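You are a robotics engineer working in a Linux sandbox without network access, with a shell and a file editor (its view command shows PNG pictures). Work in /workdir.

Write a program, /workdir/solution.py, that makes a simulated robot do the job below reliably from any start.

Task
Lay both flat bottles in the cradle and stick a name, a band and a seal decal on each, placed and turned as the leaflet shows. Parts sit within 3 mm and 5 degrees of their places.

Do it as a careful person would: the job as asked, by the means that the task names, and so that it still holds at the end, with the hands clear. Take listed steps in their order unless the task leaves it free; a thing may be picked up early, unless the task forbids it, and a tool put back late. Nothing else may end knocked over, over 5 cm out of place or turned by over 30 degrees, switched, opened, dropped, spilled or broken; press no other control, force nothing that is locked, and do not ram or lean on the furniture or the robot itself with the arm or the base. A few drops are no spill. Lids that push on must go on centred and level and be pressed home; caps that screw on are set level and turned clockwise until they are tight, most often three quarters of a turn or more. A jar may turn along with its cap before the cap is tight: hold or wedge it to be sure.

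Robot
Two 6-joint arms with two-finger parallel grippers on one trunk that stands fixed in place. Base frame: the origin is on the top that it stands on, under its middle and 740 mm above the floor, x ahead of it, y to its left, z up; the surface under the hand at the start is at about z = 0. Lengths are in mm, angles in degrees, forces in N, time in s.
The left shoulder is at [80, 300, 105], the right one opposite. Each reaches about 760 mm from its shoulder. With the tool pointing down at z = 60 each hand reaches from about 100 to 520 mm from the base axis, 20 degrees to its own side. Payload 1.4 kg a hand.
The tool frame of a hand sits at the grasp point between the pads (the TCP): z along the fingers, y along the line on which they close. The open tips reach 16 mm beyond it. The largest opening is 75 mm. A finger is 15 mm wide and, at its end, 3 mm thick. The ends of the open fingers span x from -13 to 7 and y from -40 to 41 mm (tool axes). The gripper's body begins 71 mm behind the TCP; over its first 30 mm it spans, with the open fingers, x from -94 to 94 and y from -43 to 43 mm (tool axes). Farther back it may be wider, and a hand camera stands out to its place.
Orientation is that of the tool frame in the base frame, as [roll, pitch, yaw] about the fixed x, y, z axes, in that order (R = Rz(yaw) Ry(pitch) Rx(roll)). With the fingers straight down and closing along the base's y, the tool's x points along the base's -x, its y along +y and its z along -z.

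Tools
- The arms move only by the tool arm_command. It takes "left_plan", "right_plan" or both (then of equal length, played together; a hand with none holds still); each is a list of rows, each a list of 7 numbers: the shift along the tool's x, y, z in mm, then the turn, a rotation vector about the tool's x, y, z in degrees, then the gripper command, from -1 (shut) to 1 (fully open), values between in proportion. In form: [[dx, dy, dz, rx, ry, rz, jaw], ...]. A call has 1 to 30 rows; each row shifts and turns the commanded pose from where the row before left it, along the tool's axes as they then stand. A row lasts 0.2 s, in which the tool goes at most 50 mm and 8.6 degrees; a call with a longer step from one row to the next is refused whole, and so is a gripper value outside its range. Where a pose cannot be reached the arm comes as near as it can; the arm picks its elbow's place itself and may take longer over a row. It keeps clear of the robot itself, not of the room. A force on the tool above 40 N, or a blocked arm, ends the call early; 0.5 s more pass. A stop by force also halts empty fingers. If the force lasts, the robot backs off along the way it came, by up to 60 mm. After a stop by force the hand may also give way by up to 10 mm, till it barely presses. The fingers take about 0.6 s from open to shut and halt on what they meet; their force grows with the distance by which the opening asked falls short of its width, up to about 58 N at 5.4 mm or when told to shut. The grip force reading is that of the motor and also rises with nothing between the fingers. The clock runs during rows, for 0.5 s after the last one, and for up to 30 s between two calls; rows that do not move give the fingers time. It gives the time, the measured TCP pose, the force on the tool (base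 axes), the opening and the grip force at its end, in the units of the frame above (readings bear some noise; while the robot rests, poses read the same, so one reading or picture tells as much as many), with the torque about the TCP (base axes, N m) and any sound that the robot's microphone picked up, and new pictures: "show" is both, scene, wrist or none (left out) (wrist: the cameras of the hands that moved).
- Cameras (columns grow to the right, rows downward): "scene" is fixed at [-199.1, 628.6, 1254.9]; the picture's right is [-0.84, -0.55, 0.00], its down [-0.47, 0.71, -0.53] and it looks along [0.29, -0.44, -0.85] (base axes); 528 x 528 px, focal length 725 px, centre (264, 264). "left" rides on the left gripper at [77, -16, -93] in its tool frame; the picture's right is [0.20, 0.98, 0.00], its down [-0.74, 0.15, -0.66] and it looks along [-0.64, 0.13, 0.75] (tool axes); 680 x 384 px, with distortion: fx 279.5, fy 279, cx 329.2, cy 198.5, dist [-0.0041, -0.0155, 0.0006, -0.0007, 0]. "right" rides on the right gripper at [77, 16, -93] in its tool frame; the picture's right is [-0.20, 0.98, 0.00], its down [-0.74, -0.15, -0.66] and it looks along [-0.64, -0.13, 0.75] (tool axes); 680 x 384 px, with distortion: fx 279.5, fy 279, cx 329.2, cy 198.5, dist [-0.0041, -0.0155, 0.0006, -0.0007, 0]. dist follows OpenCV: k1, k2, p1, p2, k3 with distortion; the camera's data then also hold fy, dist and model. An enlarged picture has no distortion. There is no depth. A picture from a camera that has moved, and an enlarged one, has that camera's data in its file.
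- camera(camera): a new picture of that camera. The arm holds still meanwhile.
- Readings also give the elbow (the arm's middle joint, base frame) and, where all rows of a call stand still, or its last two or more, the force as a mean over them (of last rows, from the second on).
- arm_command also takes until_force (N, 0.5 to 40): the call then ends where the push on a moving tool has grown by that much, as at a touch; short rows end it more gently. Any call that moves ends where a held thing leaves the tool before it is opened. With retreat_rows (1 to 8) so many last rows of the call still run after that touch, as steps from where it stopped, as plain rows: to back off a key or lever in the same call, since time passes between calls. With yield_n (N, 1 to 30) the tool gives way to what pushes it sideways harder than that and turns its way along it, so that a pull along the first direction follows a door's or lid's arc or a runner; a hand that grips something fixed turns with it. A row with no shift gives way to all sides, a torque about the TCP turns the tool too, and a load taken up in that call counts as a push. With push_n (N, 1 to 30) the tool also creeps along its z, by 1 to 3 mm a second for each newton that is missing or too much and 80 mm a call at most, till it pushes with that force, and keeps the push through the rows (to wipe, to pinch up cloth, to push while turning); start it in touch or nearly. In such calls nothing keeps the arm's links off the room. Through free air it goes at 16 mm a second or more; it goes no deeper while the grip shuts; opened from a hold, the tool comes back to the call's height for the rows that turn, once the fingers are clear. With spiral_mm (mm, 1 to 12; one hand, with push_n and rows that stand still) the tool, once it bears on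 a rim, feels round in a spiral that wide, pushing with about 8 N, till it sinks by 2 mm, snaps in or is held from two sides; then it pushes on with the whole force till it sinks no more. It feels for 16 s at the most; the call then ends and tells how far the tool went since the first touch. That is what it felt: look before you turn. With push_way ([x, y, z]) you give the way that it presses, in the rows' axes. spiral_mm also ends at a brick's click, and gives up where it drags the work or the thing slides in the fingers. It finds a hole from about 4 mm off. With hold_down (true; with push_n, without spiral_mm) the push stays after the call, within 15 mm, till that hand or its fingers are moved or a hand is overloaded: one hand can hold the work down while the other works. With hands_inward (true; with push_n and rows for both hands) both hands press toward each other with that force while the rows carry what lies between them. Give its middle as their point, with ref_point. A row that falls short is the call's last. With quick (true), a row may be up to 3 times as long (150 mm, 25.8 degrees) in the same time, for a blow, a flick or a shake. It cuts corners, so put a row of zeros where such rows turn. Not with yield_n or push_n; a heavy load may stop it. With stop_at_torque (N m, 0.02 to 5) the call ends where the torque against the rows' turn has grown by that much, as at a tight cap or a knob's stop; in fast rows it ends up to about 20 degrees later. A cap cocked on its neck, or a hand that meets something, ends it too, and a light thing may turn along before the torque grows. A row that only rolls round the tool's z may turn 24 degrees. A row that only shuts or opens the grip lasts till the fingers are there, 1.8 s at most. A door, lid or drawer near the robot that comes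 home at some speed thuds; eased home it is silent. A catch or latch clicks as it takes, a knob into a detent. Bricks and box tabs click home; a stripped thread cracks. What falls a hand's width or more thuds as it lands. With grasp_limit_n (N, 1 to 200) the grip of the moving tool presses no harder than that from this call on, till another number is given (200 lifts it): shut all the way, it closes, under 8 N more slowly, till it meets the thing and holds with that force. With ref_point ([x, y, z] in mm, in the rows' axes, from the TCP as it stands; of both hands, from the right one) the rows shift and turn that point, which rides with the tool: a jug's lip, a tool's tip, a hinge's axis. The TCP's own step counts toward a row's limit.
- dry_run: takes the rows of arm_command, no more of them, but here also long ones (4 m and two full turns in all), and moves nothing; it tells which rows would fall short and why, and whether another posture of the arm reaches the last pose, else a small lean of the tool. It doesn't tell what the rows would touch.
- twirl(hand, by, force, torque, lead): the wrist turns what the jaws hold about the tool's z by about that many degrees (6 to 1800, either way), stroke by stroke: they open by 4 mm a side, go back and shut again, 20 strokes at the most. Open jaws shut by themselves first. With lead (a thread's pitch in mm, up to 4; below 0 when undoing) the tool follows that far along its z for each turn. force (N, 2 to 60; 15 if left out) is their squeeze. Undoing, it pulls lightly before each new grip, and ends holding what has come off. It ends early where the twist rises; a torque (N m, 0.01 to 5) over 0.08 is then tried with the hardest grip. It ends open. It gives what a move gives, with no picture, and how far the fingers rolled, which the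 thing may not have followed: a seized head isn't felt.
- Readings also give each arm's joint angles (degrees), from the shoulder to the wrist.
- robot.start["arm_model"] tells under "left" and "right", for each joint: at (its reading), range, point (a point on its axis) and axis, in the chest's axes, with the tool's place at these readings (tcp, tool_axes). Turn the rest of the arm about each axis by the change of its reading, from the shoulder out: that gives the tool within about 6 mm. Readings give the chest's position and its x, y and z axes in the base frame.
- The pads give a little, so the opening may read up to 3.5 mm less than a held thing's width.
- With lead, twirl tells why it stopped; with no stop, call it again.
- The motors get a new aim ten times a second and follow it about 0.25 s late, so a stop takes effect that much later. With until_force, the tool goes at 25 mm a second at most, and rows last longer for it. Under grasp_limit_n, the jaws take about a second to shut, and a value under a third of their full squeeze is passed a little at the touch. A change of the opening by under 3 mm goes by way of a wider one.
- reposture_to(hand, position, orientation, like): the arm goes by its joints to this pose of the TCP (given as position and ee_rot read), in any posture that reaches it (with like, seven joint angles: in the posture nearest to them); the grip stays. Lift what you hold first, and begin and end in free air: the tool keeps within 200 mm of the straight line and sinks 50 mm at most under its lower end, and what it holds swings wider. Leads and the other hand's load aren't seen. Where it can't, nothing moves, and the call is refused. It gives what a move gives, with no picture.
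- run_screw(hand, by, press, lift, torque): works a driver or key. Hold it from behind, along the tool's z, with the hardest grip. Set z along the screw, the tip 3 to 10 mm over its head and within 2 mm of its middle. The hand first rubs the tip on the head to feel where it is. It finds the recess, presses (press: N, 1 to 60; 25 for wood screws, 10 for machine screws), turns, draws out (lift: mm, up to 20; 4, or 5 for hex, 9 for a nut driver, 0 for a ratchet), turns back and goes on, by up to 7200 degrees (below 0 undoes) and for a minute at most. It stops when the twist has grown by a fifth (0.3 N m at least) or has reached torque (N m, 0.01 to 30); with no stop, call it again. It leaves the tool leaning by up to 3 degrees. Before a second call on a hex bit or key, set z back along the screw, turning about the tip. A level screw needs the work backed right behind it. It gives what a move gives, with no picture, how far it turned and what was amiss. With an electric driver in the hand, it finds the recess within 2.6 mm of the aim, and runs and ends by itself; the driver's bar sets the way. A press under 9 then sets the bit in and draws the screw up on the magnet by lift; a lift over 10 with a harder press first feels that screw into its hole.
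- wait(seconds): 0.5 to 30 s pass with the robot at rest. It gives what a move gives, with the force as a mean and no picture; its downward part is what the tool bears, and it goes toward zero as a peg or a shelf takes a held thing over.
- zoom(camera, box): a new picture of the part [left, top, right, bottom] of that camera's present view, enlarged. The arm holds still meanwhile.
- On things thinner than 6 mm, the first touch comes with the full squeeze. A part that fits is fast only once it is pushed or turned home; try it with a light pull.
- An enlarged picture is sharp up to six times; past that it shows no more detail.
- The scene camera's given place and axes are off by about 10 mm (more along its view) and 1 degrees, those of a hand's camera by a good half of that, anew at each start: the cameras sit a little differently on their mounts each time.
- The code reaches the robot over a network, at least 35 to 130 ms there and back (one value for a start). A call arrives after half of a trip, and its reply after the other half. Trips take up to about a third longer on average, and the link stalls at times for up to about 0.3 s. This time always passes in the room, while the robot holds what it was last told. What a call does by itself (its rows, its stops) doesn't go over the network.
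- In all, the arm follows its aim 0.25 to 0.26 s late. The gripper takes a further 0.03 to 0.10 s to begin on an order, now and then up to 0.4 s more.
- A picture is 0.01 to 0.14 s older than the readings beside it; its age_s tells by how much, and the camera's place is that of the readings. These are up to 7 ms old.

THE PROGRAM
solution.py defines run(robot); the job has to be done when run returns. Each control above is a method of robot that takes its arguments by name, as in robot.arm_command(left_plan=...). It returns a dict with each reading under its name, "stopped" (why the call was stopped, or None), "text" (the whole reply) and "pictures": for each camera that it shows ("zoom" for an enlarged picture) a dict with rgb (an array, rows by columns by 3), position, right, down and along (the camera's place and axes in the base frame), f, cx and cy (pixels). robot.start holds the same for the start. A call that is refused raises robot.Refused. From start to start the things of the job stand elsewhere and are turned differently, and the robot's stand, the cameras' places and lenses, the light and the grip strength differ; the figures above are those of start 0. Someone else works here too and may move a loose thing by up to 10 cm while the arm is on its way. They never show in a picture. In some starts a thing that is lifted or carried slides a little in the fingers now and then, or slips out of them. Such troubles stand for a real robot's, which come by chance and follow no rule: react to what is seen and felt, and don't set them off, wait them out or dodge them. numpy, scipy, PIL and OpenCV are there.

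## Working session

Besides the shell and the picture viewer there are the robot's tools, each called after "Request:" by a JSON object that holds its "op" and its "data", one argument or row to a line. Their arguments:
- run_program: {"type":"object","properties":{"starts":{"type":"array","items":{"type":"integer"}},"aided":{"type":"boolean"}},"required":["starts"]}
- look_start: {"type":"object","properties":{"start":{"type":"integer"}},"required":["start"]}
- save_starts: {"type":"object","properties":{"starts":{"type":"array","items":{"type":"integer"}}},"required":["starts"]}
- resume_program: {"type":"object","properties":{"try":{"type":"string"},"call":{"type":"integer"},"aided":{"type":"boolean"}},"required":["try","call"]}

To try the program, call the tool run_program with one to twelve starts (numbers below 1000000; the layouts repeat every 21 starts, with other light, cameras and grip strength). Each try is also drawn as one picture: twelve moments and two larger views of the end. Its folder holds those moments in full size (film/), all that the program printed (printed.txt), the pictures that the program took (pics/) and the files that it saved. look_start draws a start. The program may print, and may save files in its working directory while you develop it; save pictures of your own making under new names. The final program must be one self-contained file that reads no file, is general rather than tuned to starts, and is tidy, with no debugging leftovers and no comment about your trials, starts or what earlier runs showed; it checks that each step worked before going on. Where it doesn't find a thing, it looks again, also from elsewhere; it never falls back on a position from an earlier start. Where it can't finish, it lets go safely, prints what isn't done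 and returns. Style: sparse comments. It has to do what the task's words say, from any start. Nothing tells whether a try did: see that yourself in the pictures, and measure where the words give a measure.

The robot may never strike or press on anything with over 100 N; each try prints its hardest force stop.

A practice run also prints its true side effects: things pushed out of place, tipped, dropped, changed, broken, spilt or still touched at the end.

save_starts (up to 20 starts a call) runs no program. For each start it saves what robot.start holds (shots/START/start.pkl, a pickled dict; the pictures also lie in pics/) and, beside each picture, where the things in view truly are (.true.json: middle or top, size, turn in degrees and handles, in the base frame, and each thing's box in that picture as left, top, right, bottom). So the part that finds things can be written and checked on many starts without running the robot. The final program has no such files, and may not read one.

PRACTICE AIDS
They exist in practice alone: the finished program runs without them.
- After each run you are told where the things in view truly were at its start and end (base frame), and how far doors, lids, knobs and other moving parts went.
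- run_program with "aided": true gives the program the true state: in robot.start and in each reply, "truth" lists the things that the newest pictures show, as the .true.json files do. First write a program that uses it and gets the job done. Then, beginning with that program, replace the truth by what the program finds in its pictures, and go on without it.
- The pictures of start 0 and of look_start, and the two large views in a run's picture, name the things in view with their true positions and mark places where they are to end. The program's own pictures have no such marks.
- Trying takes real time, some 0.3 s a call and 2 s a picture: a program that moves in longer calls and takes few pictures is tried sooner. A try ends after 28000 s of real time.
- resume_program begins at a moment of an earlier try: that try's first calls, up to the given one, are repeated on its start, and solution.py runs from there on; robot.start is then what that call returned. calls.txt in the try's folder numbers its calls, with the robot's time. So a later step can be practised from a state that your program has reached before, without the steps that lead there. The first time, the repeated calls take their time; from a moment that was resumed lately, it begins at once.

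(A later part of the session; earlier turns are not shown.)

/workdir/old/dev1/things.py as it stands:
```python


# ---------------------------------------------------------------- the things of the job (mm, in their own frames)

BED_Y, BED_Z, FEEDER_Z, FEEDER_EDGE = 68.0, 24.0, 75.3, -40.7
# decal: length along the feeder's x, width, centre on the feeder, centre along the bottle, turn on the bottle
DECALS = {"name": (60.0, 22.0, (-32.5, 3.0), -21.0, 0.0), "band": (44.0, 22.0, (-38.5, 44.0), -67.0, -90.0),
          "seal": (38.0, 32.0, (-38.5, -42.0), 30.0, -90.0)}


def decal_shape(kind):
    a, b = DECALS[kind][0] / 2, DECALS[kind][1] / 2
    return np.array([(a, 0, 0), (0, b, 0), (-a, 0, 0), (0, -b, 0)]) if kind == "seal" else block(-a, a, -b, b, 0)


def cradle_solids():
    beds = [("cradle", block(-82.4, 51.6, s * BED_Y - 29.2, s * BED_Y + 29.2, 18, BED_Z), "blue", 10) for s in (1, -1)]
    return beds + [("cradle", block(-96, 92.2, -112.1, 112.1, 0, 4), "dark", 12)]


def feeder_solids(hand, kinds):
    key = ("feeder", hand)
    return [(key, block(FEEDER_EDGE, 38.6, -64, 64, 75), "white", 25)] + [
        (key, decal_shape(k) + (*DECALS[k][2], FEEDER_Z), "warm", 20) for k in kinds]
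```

```bash
cd /workdir; cat dev/edge.py dev/things.py dev/prints.py
```

```text
def colour_map(view, name):
    """A picture in which things of the named colour are high."""
    if name not in view.maps:
        r, g, b = np.moveaxis(view.rgb.astype(np.float32), 2, 0)
        view.maps[name] = cv2.GaussianBlur({
            "blue": lambda: b - 0.5 * (r + g),
            "red": lambda: 150 * (r - 0.5 * (g + b)) / (r + 60),
            "warm": lambda: r - b,
            "gold": lambda: np.minimum(r, g) - b,
            "white": lambda: np.minimum(np.minimum(r, g), b),
            "dark": lambda: -(r + g + b) / 3,
        }[name](), (0, 0), 0.6)
    return view.maps[name]


def colour_slope(view, name, blur):
    """Gradient of a colour map, scaled so that a step edge gives its height."""
    if (name, blur) not in view.maps:
        smooth = cv2.GaussianBlur(colour_map(view, name), (0, 0), blur)
        view.maps[name, blur] = np.dstack(np.gradient(smooth)[::-1]) * np.float32(2.5 * blur + 1)
    return view.maps[name, blur]


def block(x0, x1, y0, y1, z0, z1=None):
    zs = (z0,) if z1 is None else (z0, z1)
    return np.array([(x, y, z) for z in zs for x, y in ((x0, y0), (x1, y0), (x1, y1), (x0, y1))], float)


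def outline(view, T, corners, spacing=4.0):
    """Points on the silhouette of a convex solid, with their outward normals in the picture."""
    P, none = apply(T, corners), (np.zeros((0, 3)), np.zeros((0, 2)))
    if P[:, 2].min() < 8:
        return none
    xy = P[:, :2] / P[:, 2:]
    i = cv2.convexHull(xy.astype(np.float32), returnPoints=False).ravel()
    j = np.roll(i, -1)
    run = np.r_[0, np.cumsum(np.linalg.norm(xy[j] - xy[i], axis=1) * view.f[0])]
    at = np.arange(spacing / 2, run[-1], max(spacing, run[-1] / 400))
    if len(at) < 3:
        return none
    k = np.searchsorted(run, at) - 1
    i, j, s = i[k], j[k], (at - run[k]) / (run[k + 1] - run[k])
    t = (s * P[i, 2] / (s * P[i, 2] + (1 - s) * P[j, 2]))[:, None]
    Q = P[i] + (P[j] - P[i]) * t
    uv = view.pixel(Q)
    d = view.pixel(Q + (P[j] - P[i]) * 1e-3) - uv
    normal = np.c_[d[:, 1], -d[:, 0]] / (np.linalg.norm(d, axis=1)[:, None] + 1e-12)
    keep = view.inside(uv, 3) & ((Q[:, :2] ** 2).sum(1) < 2.4 * Q[:, 2] ** 2)
    return (corners[i] + (corners[j] - corners[i]) * t)[keep], normal[keep]


def behind_boxes(Q, boxes):
    """Which points lie behind one of the boxes; all in the camera's frame."""
    out = np.zeros(len(Q), bool)
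    for T, half in boxes:
        a, d = -T[:3, 3] @ T[:3, :3], Q @ T[:3, :3]
        d = np.where(np.abs(d) < 1e-9, 1e-9, d)
        t0, t1 = (-half - a) / d, (half - a) / d
        enter, leave = np.minimum(t0, t1).max(1), np.maximum(t0, t1).min(1)
        out |= (enter < leave) & (leave > 0) & (enter < 1 - 1.5 / np.linalg.norm(d, axis=1))
    return out


def behind_balls(Q, balls):
    t = np.clip(Q @ balls[:, :3].T / (Q ** 2).sum(1)[:, None], 0, 1)
    return (np.linalg.norm(Q[:, None] * t[..., None] - balls[:, :3], axis=2) < balls[:, 3]).any(1)


def find_edges(img, uv, normal, reach, least):
    """Offsets along the normals to where the picture falls most steeply, with how steeply."""
    steps = np.arange(-reach - 2, reach + 2.01, 0.5)
    along = np.c_[-normal[:, 1], normal[:, 0]]
    line = uv[:, None] + normal[:, None] * steps[None, :, None]
    profile = sum(sample(img, line + along[:, None] * k) for k in (-1, 0, 1)) / 3
    fall = (profile[:, :-4] - profile[:, 4:] + profile[:, 1:-3] - profile[:, 3:-1]) / 1.5
    steps = steps[2:-2]
    peak = (fall[:, 1:-1] >= fall[:, :-2]) & (fall[:, 1:-1] >= fall[:, 2:])
    k = np.argmax(fall[:, 1:-1] * peak * np.exp(-0.7 * (steps[1:-1] / reach) ** 2), axis=1) + 1
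    n = np.arange(len(uv))
    a, b, c = fall[n, k - 1], fall[n, k], fall[n, k + 1]
    offset = steps[k] + 0.25 * np.clip((a - c) / np.minimum(a - 2 * b + c, -1e-6), -1, 1)
    return offset, np.where(peak[n, k - 1] & (b > least), b, 0.0)


BLADE = np.array([(7, 0, 16), (7, 3, 16), (-6, 0, 16), (-6, 3, 16), (8, 0, -66), (8, 19, -66), (-60, 0, -50),
                  (-88, 0, -66), (-88, 19, -66)], float)


def finger_mask(view, mount, gap, pad=3.0):
    """Where the hand's own fingers and rail stand in its picture."""
    mask = np.zeros(view.rgb.shape[:2], np.uint8)
    parts = [(BLADE + (0, gap / 2, 0)) * (1, s, 1) for s in (1, -1)]
    for corners in parts + [block(-90, 10, -gap / 2 - 22, gap / 2 + 22, -80, -62)]:
        P = apply(inv(mount), corners)
        uv = P[:, :2] / np.maximum(P[:, 2:], 5) * view.f + view.c
        cv2.fillConvexPoly(mask, cv2.convexHull(np.clip(uv, -9000, 9000).astype(np.int32)), 1)
    size = 2 * int(pad * view.f[0] / 130) + 1
    return cv2.dilate(mask, np.ones((size, size), np.uint8)).astype(np.float32)


# ---------------------------------------------------------------- the things of the job (mm, in their own frames)

Solid = namedtuple("Solid", "key corners colour least cut", defaults=[-1e9])
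Decal = namedtuple("Decal", "length width on_feeder along turn flap steepest")

CRADLE = ("cradle",)
THINGS = [CRADLE] + [(kind, side) for kind in ("feeder", "bottle") for side in SIDE]
BED_Y, BED_Z, SEAT_X, SEAT_Z, BOTTLE_TOP = 68.0, 24.0, 3.2, 26.0, 34.0
LINER_Z, FEEDER_EDGE = 75.0, -40.7
DECALS = {"name": Decal(60.0, 22.0, (-32.5, 3.0), -21.0, 0.0, 20.0, 70),
          "band": Decal(44.0, 22.0, (-38.5, 44.0), -67.0, -90.0, 14.7, 55),
          "seal": Decal(38.0, 32.0, (-38.5, -42.0), 30.0, -90.0, 12.7, 55)}
FINGER = np.array([(5, 0, 16), (5, 1.8, 16), (-7, 2, 16), (-7, 0, 16),
                   (7, 0, -6), (7, 5.1, -6), (-19.4, 5.8, -6), (-19.4, -1.3, -6)])
# cuts across the bottle's body: place along it, half width, half height, radius of the corners
BOTTLE_CUTS = [(-87, 25.4, 13.7, 4.5), (-86, 28.1, 16.3, 6.2), (-84, 28.6, 17, 6.8), (51.3, 28.6, 17, 6.8),
               (55, 26.8, 16, 4), (59.7, 21.5, 14.8, 4), (61, 14.3, 13.9, 4)]


def bottle_shape(cuts=BOTTLE_CUTS):
    turns = np.radians([0, 30, 60, 90])
    return np.array([(x, s * (w - r + r * math.cos(a)), 17 + t * (h - r + r * math.sin(a)))
                     for x, w, h, r in cuts for a in turns for s in (1, -1) for t in (1, -1)])


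BOTTLE = bottle_shape()


def decal_shape(kind):
    a, b = DECALS[kind].length / 2, DECALS[kind].width / 2
    return np.array([(a, 0, 0), (0, b, 0), (-a, 0, 0), (0, -b, 0)]) if kind == "seal" else block(-a, a, -b, b, 0)


def finger_solids(hand, gap):
    return [Solid(("fingers", hand), (FINGER + (0, gap / 2, 0)) * (1, s, 1), "dark", 10, -3.0) for s in (1, -1)]


def cradle_solids(free):
    beds = [Solid(CRADLE, block(-82.4, 51.6, -29.2, 29.2, 18, BED_Z) + (0, SIDE[s] * BED_Y, 0), "blue", 10) for s in free]
    return beds + [Solid(CRADLE, block(-96, 92.2, -112.1, 112.1, 0, 4), "dark", 12)]


def feeder_solids(key, stock):
    return [Solid(key, block(FEEDER_EDGE, 38.6, -64, 64, LINER_Z), "white", 25)] + [
        Solid(key, apply(T, decal_shape(kind)), "warm", 20) for kind, T in stock if kind != "seal"]


def screens_of(key):
    """Boxes just inside a thing, which hide what lies behind it."""
    here = np.eye(4)
    if key[0] == "feeder":
        return [box(here, (-38, -63, 0), (37, 63, 73))]
    if key[0] != "cradle":
        return [box(here, (-85, -26, 2), (50, 26, 32))]
    guides = [box(here, (x - 9, y - 4, 0), (x + 9, y + 4, 42)) for x in (40, -72) for y in (102, 34, -34, -102)]
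    return guides + [box(here, (-92, y - 23, 0), (-85, y + 23, 42)) for y in (BED_Y, -BED_Y)]


# ---------------------------------------------------------------- finding things in a plan view

CELL = 3.0
PLAN = np.stack(np.meshgrid(np.arange(-30, 600, CELL), np.arange(-660, 660, CELL), indexing="ij"), -1)


def plan_view(view, camera, z):
    """How much each cell of a level plane looks red, blue, white or warm: 0 to 1, and where it is in sight."""
    Q = apply(inv(camera), np.dstack([PLAN, np.full(PLAN.shape[:2], z)]))
    uv = view.pixel(Q)
    seen = view.inside(uv) & ((Q[..., :2] ** 2).sum(2) < 2.4 * Q[..., 2] ** 2) & (Q[..., 2] > 0)
    seen &= sample(view.mask, uv) < 0.5
    r, g, b = np.moveaxis(sample(cv2.GaussianBlur(view.rgb.astype(np.float32), (0, 0), 0.9), uv), 2, 0)
    pale = np.minimum(np.minimum(r, g), b)
    near = seen & (PLAN[..., 0] < 380) & (np.abs(PLAN[..., 1]) < 540) & (np.maximum(r, b) < 1.6 * pale)
    table = np.percentile(pale[near], 55) if near.sum() > 200 else 110.0
    looks = {"red": ((r - np.maximum(g, b)) / (r + 20) - 0.22) / 0.15,
             "blue": ((b - np.maximum(r, g)) / (b + 15) - 0.2) / 0.15,
             "white": (pale / table - 1.15) / 0.25, "warm": ((r - b) / (r + 20) - 0.2) / 0.15}
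    return {name: np.clip(v, 0, 1).astype(np.float32) for name, v in looks.items()}, seen


def pattern(kind, stock=()):
    """Level of a thing's top, and rectangles (x0, x1, y0, y1) that must (+) or must not (-) have a look."""
    if kind == "bottle":
        return 24.0, [("red", -1, (-97, 71, -40, 40)), ("red", 1, (-87, 61, -30, 30))]
    if kind == "cradle":
        return BED_Z, [("blue", w, (-82 - e, 52 + e, y - 29 - e, y + 29 + e)) for y in (BED_Y, -BED_Y)
                       for w, e in ((-1, 10), (1, 0))]
    if kind == "leaflet":
        return 2.0, [("white", -1, (-24, 12, -240, 240)), ("white", 1, (0, 18, -210, 210))]
    parts = [("white", -1, (-51, 49, -74, 74)), ("white", 1, (-41, 39, -64, 64))]
    for kind, T in stock:
        corners = apply(T, decal_shape(kind) * (0.5 if kind == "seal" else 1))
        bounds = (corners[:, 0].min(), corners[:, 0].max(), corners[:, 1].min(), corners[:, 1].max())
        parts += [("white", -2, bounds)] if kind == "seal" else [("white", 0, bounds), ("warm", 2, bounds)]
    return LINER_Z, parts


def best_match(plans, parts, yaws, region):
    """Place (x, y, yaw) where the pattern fits best, and how well, from 0 to 1 for a whole and flawless one."""
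    n = int(max(math.hypot(max(map(abs, r[:2])), max(map(abs, r[2:]))) for *_, r in parts) / CELL) + 1
    u, v = np.meshgrid(*[np.arange(-n, n + 1) * CELL] * 2, indexing="ij")
    count = np.maximum(sum(seen for _, seen in plans), 1)
    signs = {name: (sum((2 * looks[name] - 1) * seen for looks, seen in plans) / count).astype(np.float32)
             for name, *_ in parts}
    best = (-1.0, None)
    for yaw in yaws:
        c, s = math.cos(math.radians(yaw)), math.sin(math.radians(yaw))
        x, y = c * u + s * v, c * v - s * u
        kernels = {name: np.zeros(u.shape, np.float32) for name in signs}
        for name, weight, (x0, x1, y0, y1) in parts:
            kernels[name][(x >= x0) & (x <= x1) & (y >= y0) & (y <= y1)] = weight
        score = sum(cv2.filter2D(signs[name], -1, k, borderType=cv2.BORDER_CONSTANT) for name, k in kernels.items())
        score = np.where(region, score, -1e9) / sum(np.abs(k).sum() for k in kernels.values())
        i = np.unravel_index(np.argmax(score), score.shape)
        best = max(best, (float(score[i]), (*PLAN[i], yaw)), key=lambda b: b[0])
    return best


# ---------------------------------------------------------------- finding a decal by its gold print

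FINE = 3.0  # cells to the mm


def cells(a, b):
    x, y = np.meshgrid(np.arange(-round(a * FINE), round(a * FINE) + 1), np.arange(-round(b * FINE), round(b * FINE) + 1))
    return np.dstack([x, y, 0 * x]) / FINE


def within(kind, p, margin):
    a, b = DECALS[kind].length / 2, DECALS[kind].width / 2
    x, y = np.abs(p[..., 0]), np.abs(p[..., 1])
    return (x * b + y * a - a * b) / math.hypot(a, b) < margin if kind == "seal" else np.maximum(x - a, y - b) < margin


def relief(img):
    return cv2.GaussianBlur(img, (0, 0), 0.35 * FINE) - cv2.GaussianBlur(img, (0, 0), 1.8 * FINE)


def gold_at(view, T, p):
    """The gold in a picture at points of a frame, and which of them are in sight."""
    uv = view.pixel(apply(T, p))
    return sample(colour_map(view, "gold"), uv), view.inside(uv) & (sample(view.mask, uv) < 0.5)


class Print:
    """A decal's look, taken from a picture in which its pose T is known."""

    def __init__(self, kind, view, T):
        self.kind, self.p = kind, cells(DECALS[kind].length / 2 + 3, DECALS[kind].width / 2 + 3)
        gold, seen = gold_at(view, T, self.p)
        inside = within(kind, self.p, 0.2)
        self.look = relief(gold * inside)
        self.quality = float(self.look[within(kind, self.p, -1)].std() * seen[inside].all())
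        keep("print", 128 + 4 * self.look)

    def find(self, view, T, reach=9.0, held=False):
        """How well the print is seen near the pose T, its (x, y, turn) there, and the height of a held one's fold.

        Of a held decal the far third lies flat, the middle third rises to the fold, and the flap doesn't count."""
        d = DECALS[self.kind]
        used = within(self.kind, self.p, 2) & (self.p[..., 0] > (1.5 - d.flap / 2 if held else -99))
        rise = np.clip(0.5 - self.p[..., :1] / d.flap, 0, 1.2) * (0, 0, held)
        field = cells(self.p[-1, -1, 0] + reach, self.p[-1, -1, 1] + reach)
        look, best = (self.look * used).astype(np.float32), (0.0, np.zeros(4))
        for turn in np.arange(-1.6 * reach, 1.7 * reach, 2.4):
            gold, seen = gold_at(view, T @ flat_pose(0, 0, turn), field)
            img = relief(gold) * seen
            power = cv2.matchTemplate(img * img, used.astype(np.float32), cv2.TM_CCORR) + 0.5 * used.sum()
            score = cv2.matchTemplate(img, look, cv2.TM_CCORR) / np.sqrt(power * (look ** 2).sum())
            j, i = np.unravel_index(np.argmax(score), score.shape)
            if score[j, i] > best[0]:
                shift = rot("z", turn)[:2, :2] @ (np.array([i, j]) / FINE - reach)
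                best = float(score[j, i]), np.r_[shift, turn, 1.0]

        def misfit(v):
            gold, seen = gold_at(view, T @ flat_pose(*v[:3]), self.p + rise * v[3])
            img = (relief(gold) * seen)[used]
            return np.r_[img / (np.linalg.norm(img) + 1e-6) - look[used] / np.linalg.norm(look), 0.04 * (v[3] - 1)]

        if best[0] < 0.25:
            return best[0], np.zeros(3), 0.0
        v = best[1]
        for _ in range(8):
            J = np.array([(misfit(v + e) - misfit(v - e)) / 0.3 for e in 0.15 * np.eye(4)]).T
            v = v - np.clip(1.5 * np.linalg.lstsq(J, misfit(v), rcond=None)[0], -1, 1)
            v[3] = max(v[3], -0.3)
        keep("match", np.vstack([128 + 4 * relief(gold_at(view, T @ flat_pose(*v[:3]), self.p + rise * v[3])[0]), 128 + 4 * look]))
        return float(1 - (misfit(v)[:-1] ** 2).sum() / 2), v[:3], float(v[3])
```

```bash
cd /workdir; cat dev/belief.py dev/move.py
```

```text
# ---------------------------------------------------------------- where things and hands truly are

Fit = namedtuple("Fit", "x P hits surprise")
MASSES = [(1, (0, 0, 130), 1.3), (2, (-50, 0, 125), 1.0), (3, (-40, 0, 60), 0.45), (4, (0, 0, 0), 0.4),
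          (5, (5, 0, 85), 0.7)]


def gravity_torque(hand, q):
    F, s = link_frames(hand, q), SIDE[hand]
    axes = [-s * F[0][:3, 2], F[1][:3, 1], F[2][:3, 1], F[3][:3, 1], -s * F[4][:3, 0], -s * F[5][:3, 2]]
    torque = np.zeros(6)
    for k, centre, mass in MASSES:
        p = apply(F[k], centre)
        for j in range(k + 1):
            d = p - F[j][:3, 3]
            torque[j] += 0.00981 * mass * (d[0] * axes[j][1] - d[1] * axes[j][0])
    return torque


class Stance:
    """An arm as its motors read it; `lag` is command less reading."""

    def __init__(self, hand, q, lag=np.zeros(6), gap=75.0):
        self.hand, self.q, self.gap = hand, q, gap
        self.load, self.push = gravity_torque(hand, q), np.tanh(lag / 0.2)


class Belief:
    """Kalman filter over the arms' errors, the cameras' mounts and the places of things."""

    def __init__(self, mounts):
        self.mounts, self.at, self.rest, self.known = mounts, {}, {}, set()
        self.x, self.P, self.prior = np.zeros(0), np.zeros((0, 0)), np.zeros(0)
        for h in SIDE:
            self.set((h, "base"), (4, 4, 4, 0.9, 0.9, 0.9))
            self.set((h, "joint"), (1.2, 0.8, 1.0, 1.3, 1.3, 1.3))
            self.set((h, "sag"), (0.01, 0.06, 0.08, 0.3, 0.4, 0.4), (0, 0.06, 0.05, 0.4, 0.4, 0.4))
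            self.set((h, "play"), (0.06,) * 6, (-0.14, -0.05, -0.04, -0.06, -0.05, -0.07))
            self.set((h, "mount"), (4, 4, 11, 0.6, 0.6, 0.6))
            self.set((h, "now"), (0.1,) * 6)

    def set(self, key, sigma, value=0.0):
        if key not in self.at:
            n = len(self.x)
            self.at[key] = np.arange(n, n + len(sigma))
            self.x, self.P, self.prior = (np.pad(a, (0, len(sigma))) for a in (self.x, self.P, self.prior))
        i = self.at[key]
        self.x[i], self.P[i], self.P[:, i] = value, 0, 0
        self.P[i, i], self.prior[i] = np.square(sigma), sigma if key[0] in SIDE else 30
        self.known.add(key)

    def doubt(self, keep):
        """Keeps only this share of what the pictures have told, before they are gone through again."""
        P = np.linalg.inv(keep * np.linalg.inv(self.P) + (1 - keep) * np.diag(self.prior ** -2))
        self.P = (P + P.T) / 2

    def forget(self, key):
        """The states stay in place, unused until the thing is set anew."""
        self.known.discard(key)

    def loosen(self, key, sigma):
        i = self.at[key]
        self.P[i, i] += np.square(sigma)

    def moved(self, hand, degrees):
        """The part of an arm's error that no model covers fades as the arm moves."""
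        i, keep = self.at[hand, "now"], math.exp(-degrees / 25) * 0.9
        self.x[i] *= keep
        self.P[i] *= keep
        self.P[:, i] *= keep
        self.P[i, i] += 0.1 ** 2 * (1 - keep ** 2)

    def base(self, hand, x):
        foot = pose(None, (60, 300 * SIDE[hand], 0))
        return foot @ twist(x[self.at[hand, "base"]]) @ inv(foot)

    def bias(self, st, x):
        part = {k: x[self.at[st.hand, k]] for k in ("joint", "sag", "play", "now")}
        return part["joint"] + part["now"] + part["sag"] * st.load + part["play"] * st.push

    def tool(self, st, x=None):
        x = self.x if x is None else x
        return self.base(st.hand, x) @ forward(st.hand, st.q + self.bias(st, x))

    def joints(self, hand, T, lag=np.zeros(6)):
        """Readings at which the tool is truly at T."""
        q = inverse(hand, inv(self.base(hand, self.x)) @ T)
        return None if q is None else q - self.bias(Stance(hand, q, lag), self.x)

    def mount(self, hand, x=None):
        return self.mounts[hand] @ twist((self.x if x is None else x)[self.at[hand, "mount"]])

    def camera(self, view, x=None):
        return self.tool(view.stance, x) @ self.mount(view.stance.hand, x)

    def thing(self, key, x=None):
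        """A lying thing's pose in the room; a held one's pose in the tool's frame."""
        v = (self.x if x is None else x)[self.at[key]]
        return self.rest[key] @ twist(v) if key[0] == "held" else flat_pose(*v, self.rest.get(key, 0.0))

    def seen_from(self, view, key, x=None):
        x = self.x if x is None else x
        if key[0] in ("fingers", "held"):
            T = inv(self.mount(key[1], x))
            return T @ self.thing(key, x) if key[0] == "held" else T
        return inv(self.camera(view, x)) @ self.thing(key, x)

    def slope(self, view, key):
        """How a thing's pose in the camera's frame changes with the state."""
        parts = [key] if key in self.at else []
        parts += [(view.stance.hand, k) for k in ("mount", "base", "joint", "sag", "play", "now")]
        J, back = np.zeros((6, len(self.x))), inv(self.seen_from(view, key))
        for i in np.concatenate([self.at[k] for k in parts]):
            x = self.x.copy()
            x[i] += 0.01
            D = self.seen_from(view, key, x) @ back
            J[:, i] = np.r_[D[:3, 3], D[2, 1], D[0, 2], D[1, 0]] / 0.01
        return J

    def attach(self, view, key):
        """A thing that was just placed by a picture shares the error of that picture's camera."""
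        J, i = self.slope(view, key), self.at[key]
        weight = np.c_[np.eye(3), np.cross(np.eye(3), self.seen_from(view, key)[:3, 3]).T]
        weight = np.r_[weight, np.c_[np.zeros((3, 3)), 60 * np.eye(3)]]
        own, F = weight @ J[:, i], np.eye(len(self.x))
        J[:, i] = 0
        F[i] -= np.linalg.lstsq(own, weight @ J, rcond=None)[0]
        self.P = F @ self.P @ F.T

    def covered(self, view, Q, x=None):
        """Which points, given in the camera's frame, are hidden by fingers, arms or things."""
        boxes = [(self.seen_from(view, key, x) @ T, half) for key, (T, half) in view.screens]
        balls = np.c_[apply(inv(self.camera(view, x)), view.balls[:, :3]), view.balls[:, 3]]
        return (sample(view.mask, view.pixel(Q)) > 0.5) | behind_boxes(Q, boxes) | behind_balls(Q, balls)

    def contours(self, view, solids, x):
        """For each solid, the points of its outline that should be in sight."""
        out = []
        for solid in solids:
            T = self.seen_from(view, solid.key, x)
            p, normal = outline(view, T, solid.corners)
            ok = p[:, 2] > solid.cut
            if solid.key[0] != "fingers" and len(p):
                ok &= ~self.covered(view, apply(T, p), x)
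            if ok.any():
                out.append((solid, p[ok], normal[ok], view.pixel(apply(T, p[ok]))))
        return out

    def gradient(self, view, key, p, normal, x, slopes):
        Q = apply(self.seen_from(view, key, x), p)
        g = np.c_[normal, -(normal * Q[:, :2]).sum(1) / Q[:, 2]] * view.f[0] / Q[:, 2:]
        return view.pixel(Q), np.c_[g, np.cross(Q, g)] @ slopes[key]

    def search(self, view, solids, slopes):
        """Tries out the few ways in which the picture is most uncertain; gives the best state and its roughness."""
        parts = self.contours(view, solids, self.x)
        if sum(len(p) for _, p, _, _ in parts) < 12:
            return self.x, 0.0
        J = np.concatenate([np.stack([self.gradient(view, s.key, p, n * 0 + e, self.x, slopes)[1] for e in np.eye(2)], 1)
                            for s, p, n, _ in parts])
        root = np.linalg.cholesky(self.P)
        U, S, Vt = np.linalg.svd(J.reshape(-1, len(self.x)) @ root, full_matrices=False)
        spread = S / math.sqrt(len(J))
        n = min(int((spread > 2).sum()), 4)
        if not n:
            return self.x, 3 * spread[0]
        step = max(2.5, (np.prod(6.6 * spread[:n]) / 30000) ** (1 / n))
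        z = np.stack(np.meshgrid(*[np.arange(-int(3.3 * s / step), int(3.3 * s / step) + 1) * step / s
                                   for s in spread[:n]]), -1).reshape(-1, n)
        z = z[(z ** 2).sum(1) < 11].astype(np.float32)
        modes, score, k = (U[:, :n] * S[:n]).reshape(-1, 2, n).astype(np.float32), -0.4 * (z ** 2).sum(1), 0
        every = len(J) // 160 + 1
        for solid, p, normal, uv in parts:
            at = uv[::every].astype(np.float32) + np.einsum("nij,hj->hni", modes[k:k + len(p):every], z)
            fall = -(sample(colour_slope(view, solid.colour, 0.6 * step), at) * normal[::every]).sum(2)
            score += np.clip(fall / (2 * solid.least), -0.3, 1).sum(1)
            k += len(p)
        return self.x + root @ Vt[:n].T @ z[np.argmax(score)], 1.5 * step + 3 * spread[n]

    def fit(self, view, solids):
        """State and covariance that agree with the picture, and for each thing how many of its edge points did."""
        slopes = {k: self.slope(view, k) for k in {s.key for s in solids}}
        x, reach = self.search(view, solids, slopes)
        grain = max(1.0, view.f[0] / 400)
        x, reach, info = x.copy(), np.clip(reach, 4 * grain, 14 * grain), np.linalg.inv(self.P)
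        while True:
            found, hits = [], {}
            for solid, p, normal, uv in self.contours(view, solids, x):
                offset, steep = find_edges(colour_map(view, solid.colour), uv, normal, reach, solid.least)
                good = steep > 0
                found.append((solid.key, p[good], normal[good], (uv + normal * offset[:, None])[good], len(p)))
            for scale in (reach / 2.5, reach / 4, reach / 5):
                H, pull, hits = info.copy(), info @ (x - self.x), {}
                for key, p, normal, edge, tried in found:
                    uv, J = self.gradient(view, key, p, normal, x, slopes)
                    r = ((uv - edge) * normal).sum(1)
                    w = 1 / (1 + (r / scale) ** 2) ** 1.5 / (2.5 * scale) ** 2
                    H += J.T @ (J * w[:, None])
                    pull += J.T @ (w * r)
                    hits[key] = hits.get(key, 0) + np.array([(np.abs(r) < 1.1 * grain).sum(), tried])
                x -= np.linalg.solve(H, pull)
            if reach <= 2.5 * grain:
                P = np.linalg.inv(H)
                return Fit(x, (P + P.T) / 2, hits, float((x - self.x) @ info @ (x - self.x)))
            reach = max(2.5 * grain, reach * 0.6)


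# ---------------------------------------------------------------- moving the arms

TIP = np.array([-1.0, 0.0, 16.0])
SLACK = np.array([0.17, 0.38, 0.58, 0.6, 0.35, 0.29])  # how far each joint trails its command
DROOP = np.array([0.0, -0.05, -0.04, 0.0, 0.0, 0.0])
STIFFNESS = np.array([80.0, 80.0, 80.0, 10.0, 10.0, 10.0])  # N m per radian
JOINT_SETS = [list(c) for n in (1, 2, 3, 4, 6) for c in itertools.combinations(range(6), n)]


class Trouble(Exception):
    pass


def read_pose(reply, hand):
    R = Rotation.from_euler("xyz", reply[hand + "_ee_rot"], degrees=True).as_matrix()
    return pose(R, reply[hand + "_position"])


def read_joints(reply, hand):
    q = np.delete(np.array(reply[hand + "_joint angles"], float), 2)
    solved = inverse(hand, read_pose(reply, hand))
    return q if solved is None or np.abs(solved - q).max() > 0.5 else (q + solved) / 2


def tip_error(now, goal):
    turn = untwist(pose(goal[:3, :3] @ now[:3, :3].T))[3:]
    return np.r_[apply(goal, TIP) - apply(now, TIP), turn]


def shifted(T, x=0.0, y=0.0, z=0.0):
    return pose(None, (x, y, z)) @ T


class Arms:
    """Keeps track of both arms' commands and brings the tools to true poses."""

    def __init__(self, robot):
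        self.robot, self.reply = robot, robot.start
        self.cmd = {h: self.q(h) for h in SIDE}
        self.gap = {h: self.opening(h) for h in SIDE}
        self.adrift = set(SIDE)
        self.lens = {h: View(robot.start["pictures"][h]) for h in SIDE}
        self.belief = Belief({h: inv(read_pose(self.reply, h)) @ self.lens[h].told for h in SIDE})

    def q(self, h):
        return read_joints(self.reply, h)

    def opening(self, h):
        return self.reply[h + "_finger_gap"]

    def stance(self, h):
        return Stance(h, self.q(h), self.cmd[h] - self.q(h), self.opening(h))

    def tool(self, h):
        return self.belief.tool(self.stance(h))

    def rows(self, h, start, plan, gaps):
        """Rows as the robot rounds them, and the command that they truly lead to."""
        aim, rows = forward(h, start), []
        for q, gap in zip(plan, gaps):
            v = untwist(inv(aim) @ forward(h, q))
            v = np.r_[v[:3].round(1), v[3:].round(2)]
            aim = aim @ twist(v)
            rows.append([*map(float, v), float(min(1.0, gap / 37.5 - 1))])
        end = inverse(h, aim)
        return rows, plan[-1] if end is None or np.abs(end - plan[-1]).max() > 0.5 else end

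    def send(self, h, plan, gaps=None, **options):
        """Plays joint commands, one a row; tells whether the arm went through with them."""
        gaps = [self.gap[h]] * len(plan) if gaps is None else gaps
        before, done = self.q(h), True
        for k in range(0, len(plan), 30):
            rows, self.cmd[h] = self.rows(h, self.cmd[h], plan[k:k + 30], gaps[k:k + 30])
            self.reply = self.robot.arm_command(**{h + "_plan": rows}, **options)
            self.gap[h] = gaps[k + len(rows) - 1]
            if self.reply["stopped"] or "out of reach" in self.reply["text"]:
                note("stopped:", self.reply["stopped"] or self.reply["text"].split("out of reach")[-1][40:150].replace("\n", " "))
                self.cmd[h], done = self.q(h), False
                self.adrift.add(h)
                break
        self.belief.moved(h, np.abs(self.q(h) - before).max())
        return done

    def grip(self, h, gap, **options):
        self.send(h, [self.cmd[h]], [gap], **options)

    def resync(self, h):
        """Rows are relative, so after a stop the command is set anew as an absolute pose."""
        T = forward(h, self.cmd[h])
        position, angles = T[:3, 3].round(), Rotation.from_matrix(T[:3, :3]).as_euler("xyz", degrees=True).round(1)
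        q = inverse(h, pose(Rotation.from_euler("xyz", angles, degrees=True).as_matrix(), position))
        if q is None:
            return
        try:
            self.reply = self.robot.reposture_to(hand=h, position=position.tolist(), orientation=angles.tolist(),
                                                 like=np.insert(q, 2, 0).tolist())
            self.cmd[h] = q
            self.adrift.discard(h)
        except self.robot.Refused:
            pass

    def follow(self, h, way, mm=35.0):
        """Goes along a path that is straight in the joints."""
        plan = []
        for a, b in zip(way, way[1:]):
            n = int(np.abs(b - a).max() / 8) + 1
            while True:
                qs = [a + (b - a) * k / n for k in range(1, n + 1)]
                steps = np.array(self.rows(h, a, qs, [0] * n)[0])
                if (np.linalg.norm(steps[:, :3], axis=1).max() < mm
                        and np.linalg.norm(steps[:, 3:6], axis=1).max() < 8.2):
                    break
                n += 1
            plan += qs
        done = self.send(h, plan + plan[-1:])
        if done and h in self.adrift:
            self.resync(h)
        return done

    def glide(self, h, targets, mm=5.0, gaps=None, **options):
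        """Goes in straight lines through true poses, each joint led by its slack. Gaps: one for each pose."""
        A, at, cmd, plan = self.tool(h), self.q(h), self.cmd[h], []
        for T in targets:
            v = untwist(inv(A) @ T)
            n = 1 if gaps else int(max(np.linalg.norm(v[:3]) / mm, np.linalg.norm(v[3:]) / 4)) + 1
            for k in range(1, n + 1):
                q = self.belief.joints(h, A @ twist(v * k / n), cmd - at)
                if joint_room(q) < 0.3 or np.abs(q - at).max() > 25:
                    raise Trouble("a pose is out of reach")
                moving = np.abs(q - at) > 0.15
                cmd = np.where(moving, q + np.sign(q - at) * SLACK + DROOP, cmd)
                at = np.where(moving, q, at)
                plan.append(np.clip(cmd, LIMITS[:, 0] + 0.3, LIMITS[:, 1] - 0.3))
            A = T
        if gaps:
            return self.send(h, plan + plan[-1:], [self.gap[h], *gaps], **options)
        return self.send(h, plan + plan[-1:], **options)

    def settle(self, h, T, tol=0.9, tries=8):
        """Nudges as few joints as will do, since each one moves in small jerks. Gives the tip's distance."""
        weight = np.array([1, 1, 1, 0.55, 0.55, 0.55])
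        for left in range(tries, -1, -1):
            miss = tip_error(self.tool(h), T)
            off = np.linalg.norm(miss[:3])
            if not left or off > 15 or (off < tol and np.linalg.norm(miss[3:]) < 1.5):
                note("  settle", tries - left, miss.round(1))
                return off
            q, best = self.q(h), (np.inf, None)
            J = np.array([tip_error(forward(h, q), forward(h, q + e * 0.01)) * 100 * weight for e in np.eye(6)]).T
            for joints in JOINT_SETS:
                A, step = J[:, joints], np.zeros(6)
                step[joints] = np.linalg.solve(A.T @ A + 0.05 * np.eye(len(joints)), A.T @ (miss * weight))
                cost = np.sum((J @ step - miss * weight) ** 2) + 0.13 ** 2 * np.sum(A ** 2)
                if cost < best[0] and np.abs(step[joints]).min() > 0.12 and joint_room(q + step) > 1.1:
                    best = cost, step
            if best[1] is None:
                return off
            step, lag = best[1], self.cmd[h] - q - DROOP
            lead = np.maximum(SLACK, np.sign(step) * lag - 0.5 * np.abs(step)) * np.sign(step)
            cmd = q + DROOP + np.where(step != 0, step + lead, np.clip(lag, -0.6 * SLACK, 0.6 * SLACK))
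            if not self.send(h, [cmd, cmd]):
                return off

    def bear(self, h, newtons):
        """Presses the fingertips straight down where they stand. Gives the force felt."""
        q = self.q(h)
        sink = np.array([tip_error(forward(h, q + e * 0.01), forward(h, q))[2] * 100 for e in np.eye(6)])
        give = np.degrees(np.degrees(sink * newtons / 1000) / STIFFNESS)
        give = np.clip(q + give + np.tanh(give / 0.3) * SLACK, LIMITS[:, 0] + 0.3, LIMITS[:, 1] - 0.3) - q
        n = int(np.abs(give).max() / 2) + 3
        self.send(h, [q + give * min(k / n, 1) for k in range(1, n + 4)])
        note("  bear", self.reply[h + "_ft_force"], tip_error(forward(h, q), forward(h, self.q(h))).round(1))
        return self.reply[h + "_ft_force"][2]

    def ease(self, h):
        q, give = self.q(h), self.cmd[h] - self.q(h)
        n = int(np.abs(give).max() / 2) + 3
        self.send(h, [q + give * k / n for k in range(n - 1, -1, -1)])

    def reach(self, h, T, mm=5.0, tol=0.9, tries=8):
        if not self.glide(h, [T], mm):
            raise Trouble("the %s arm was stopped" % h)
        return self.settle(h, T, tol, tries)
```

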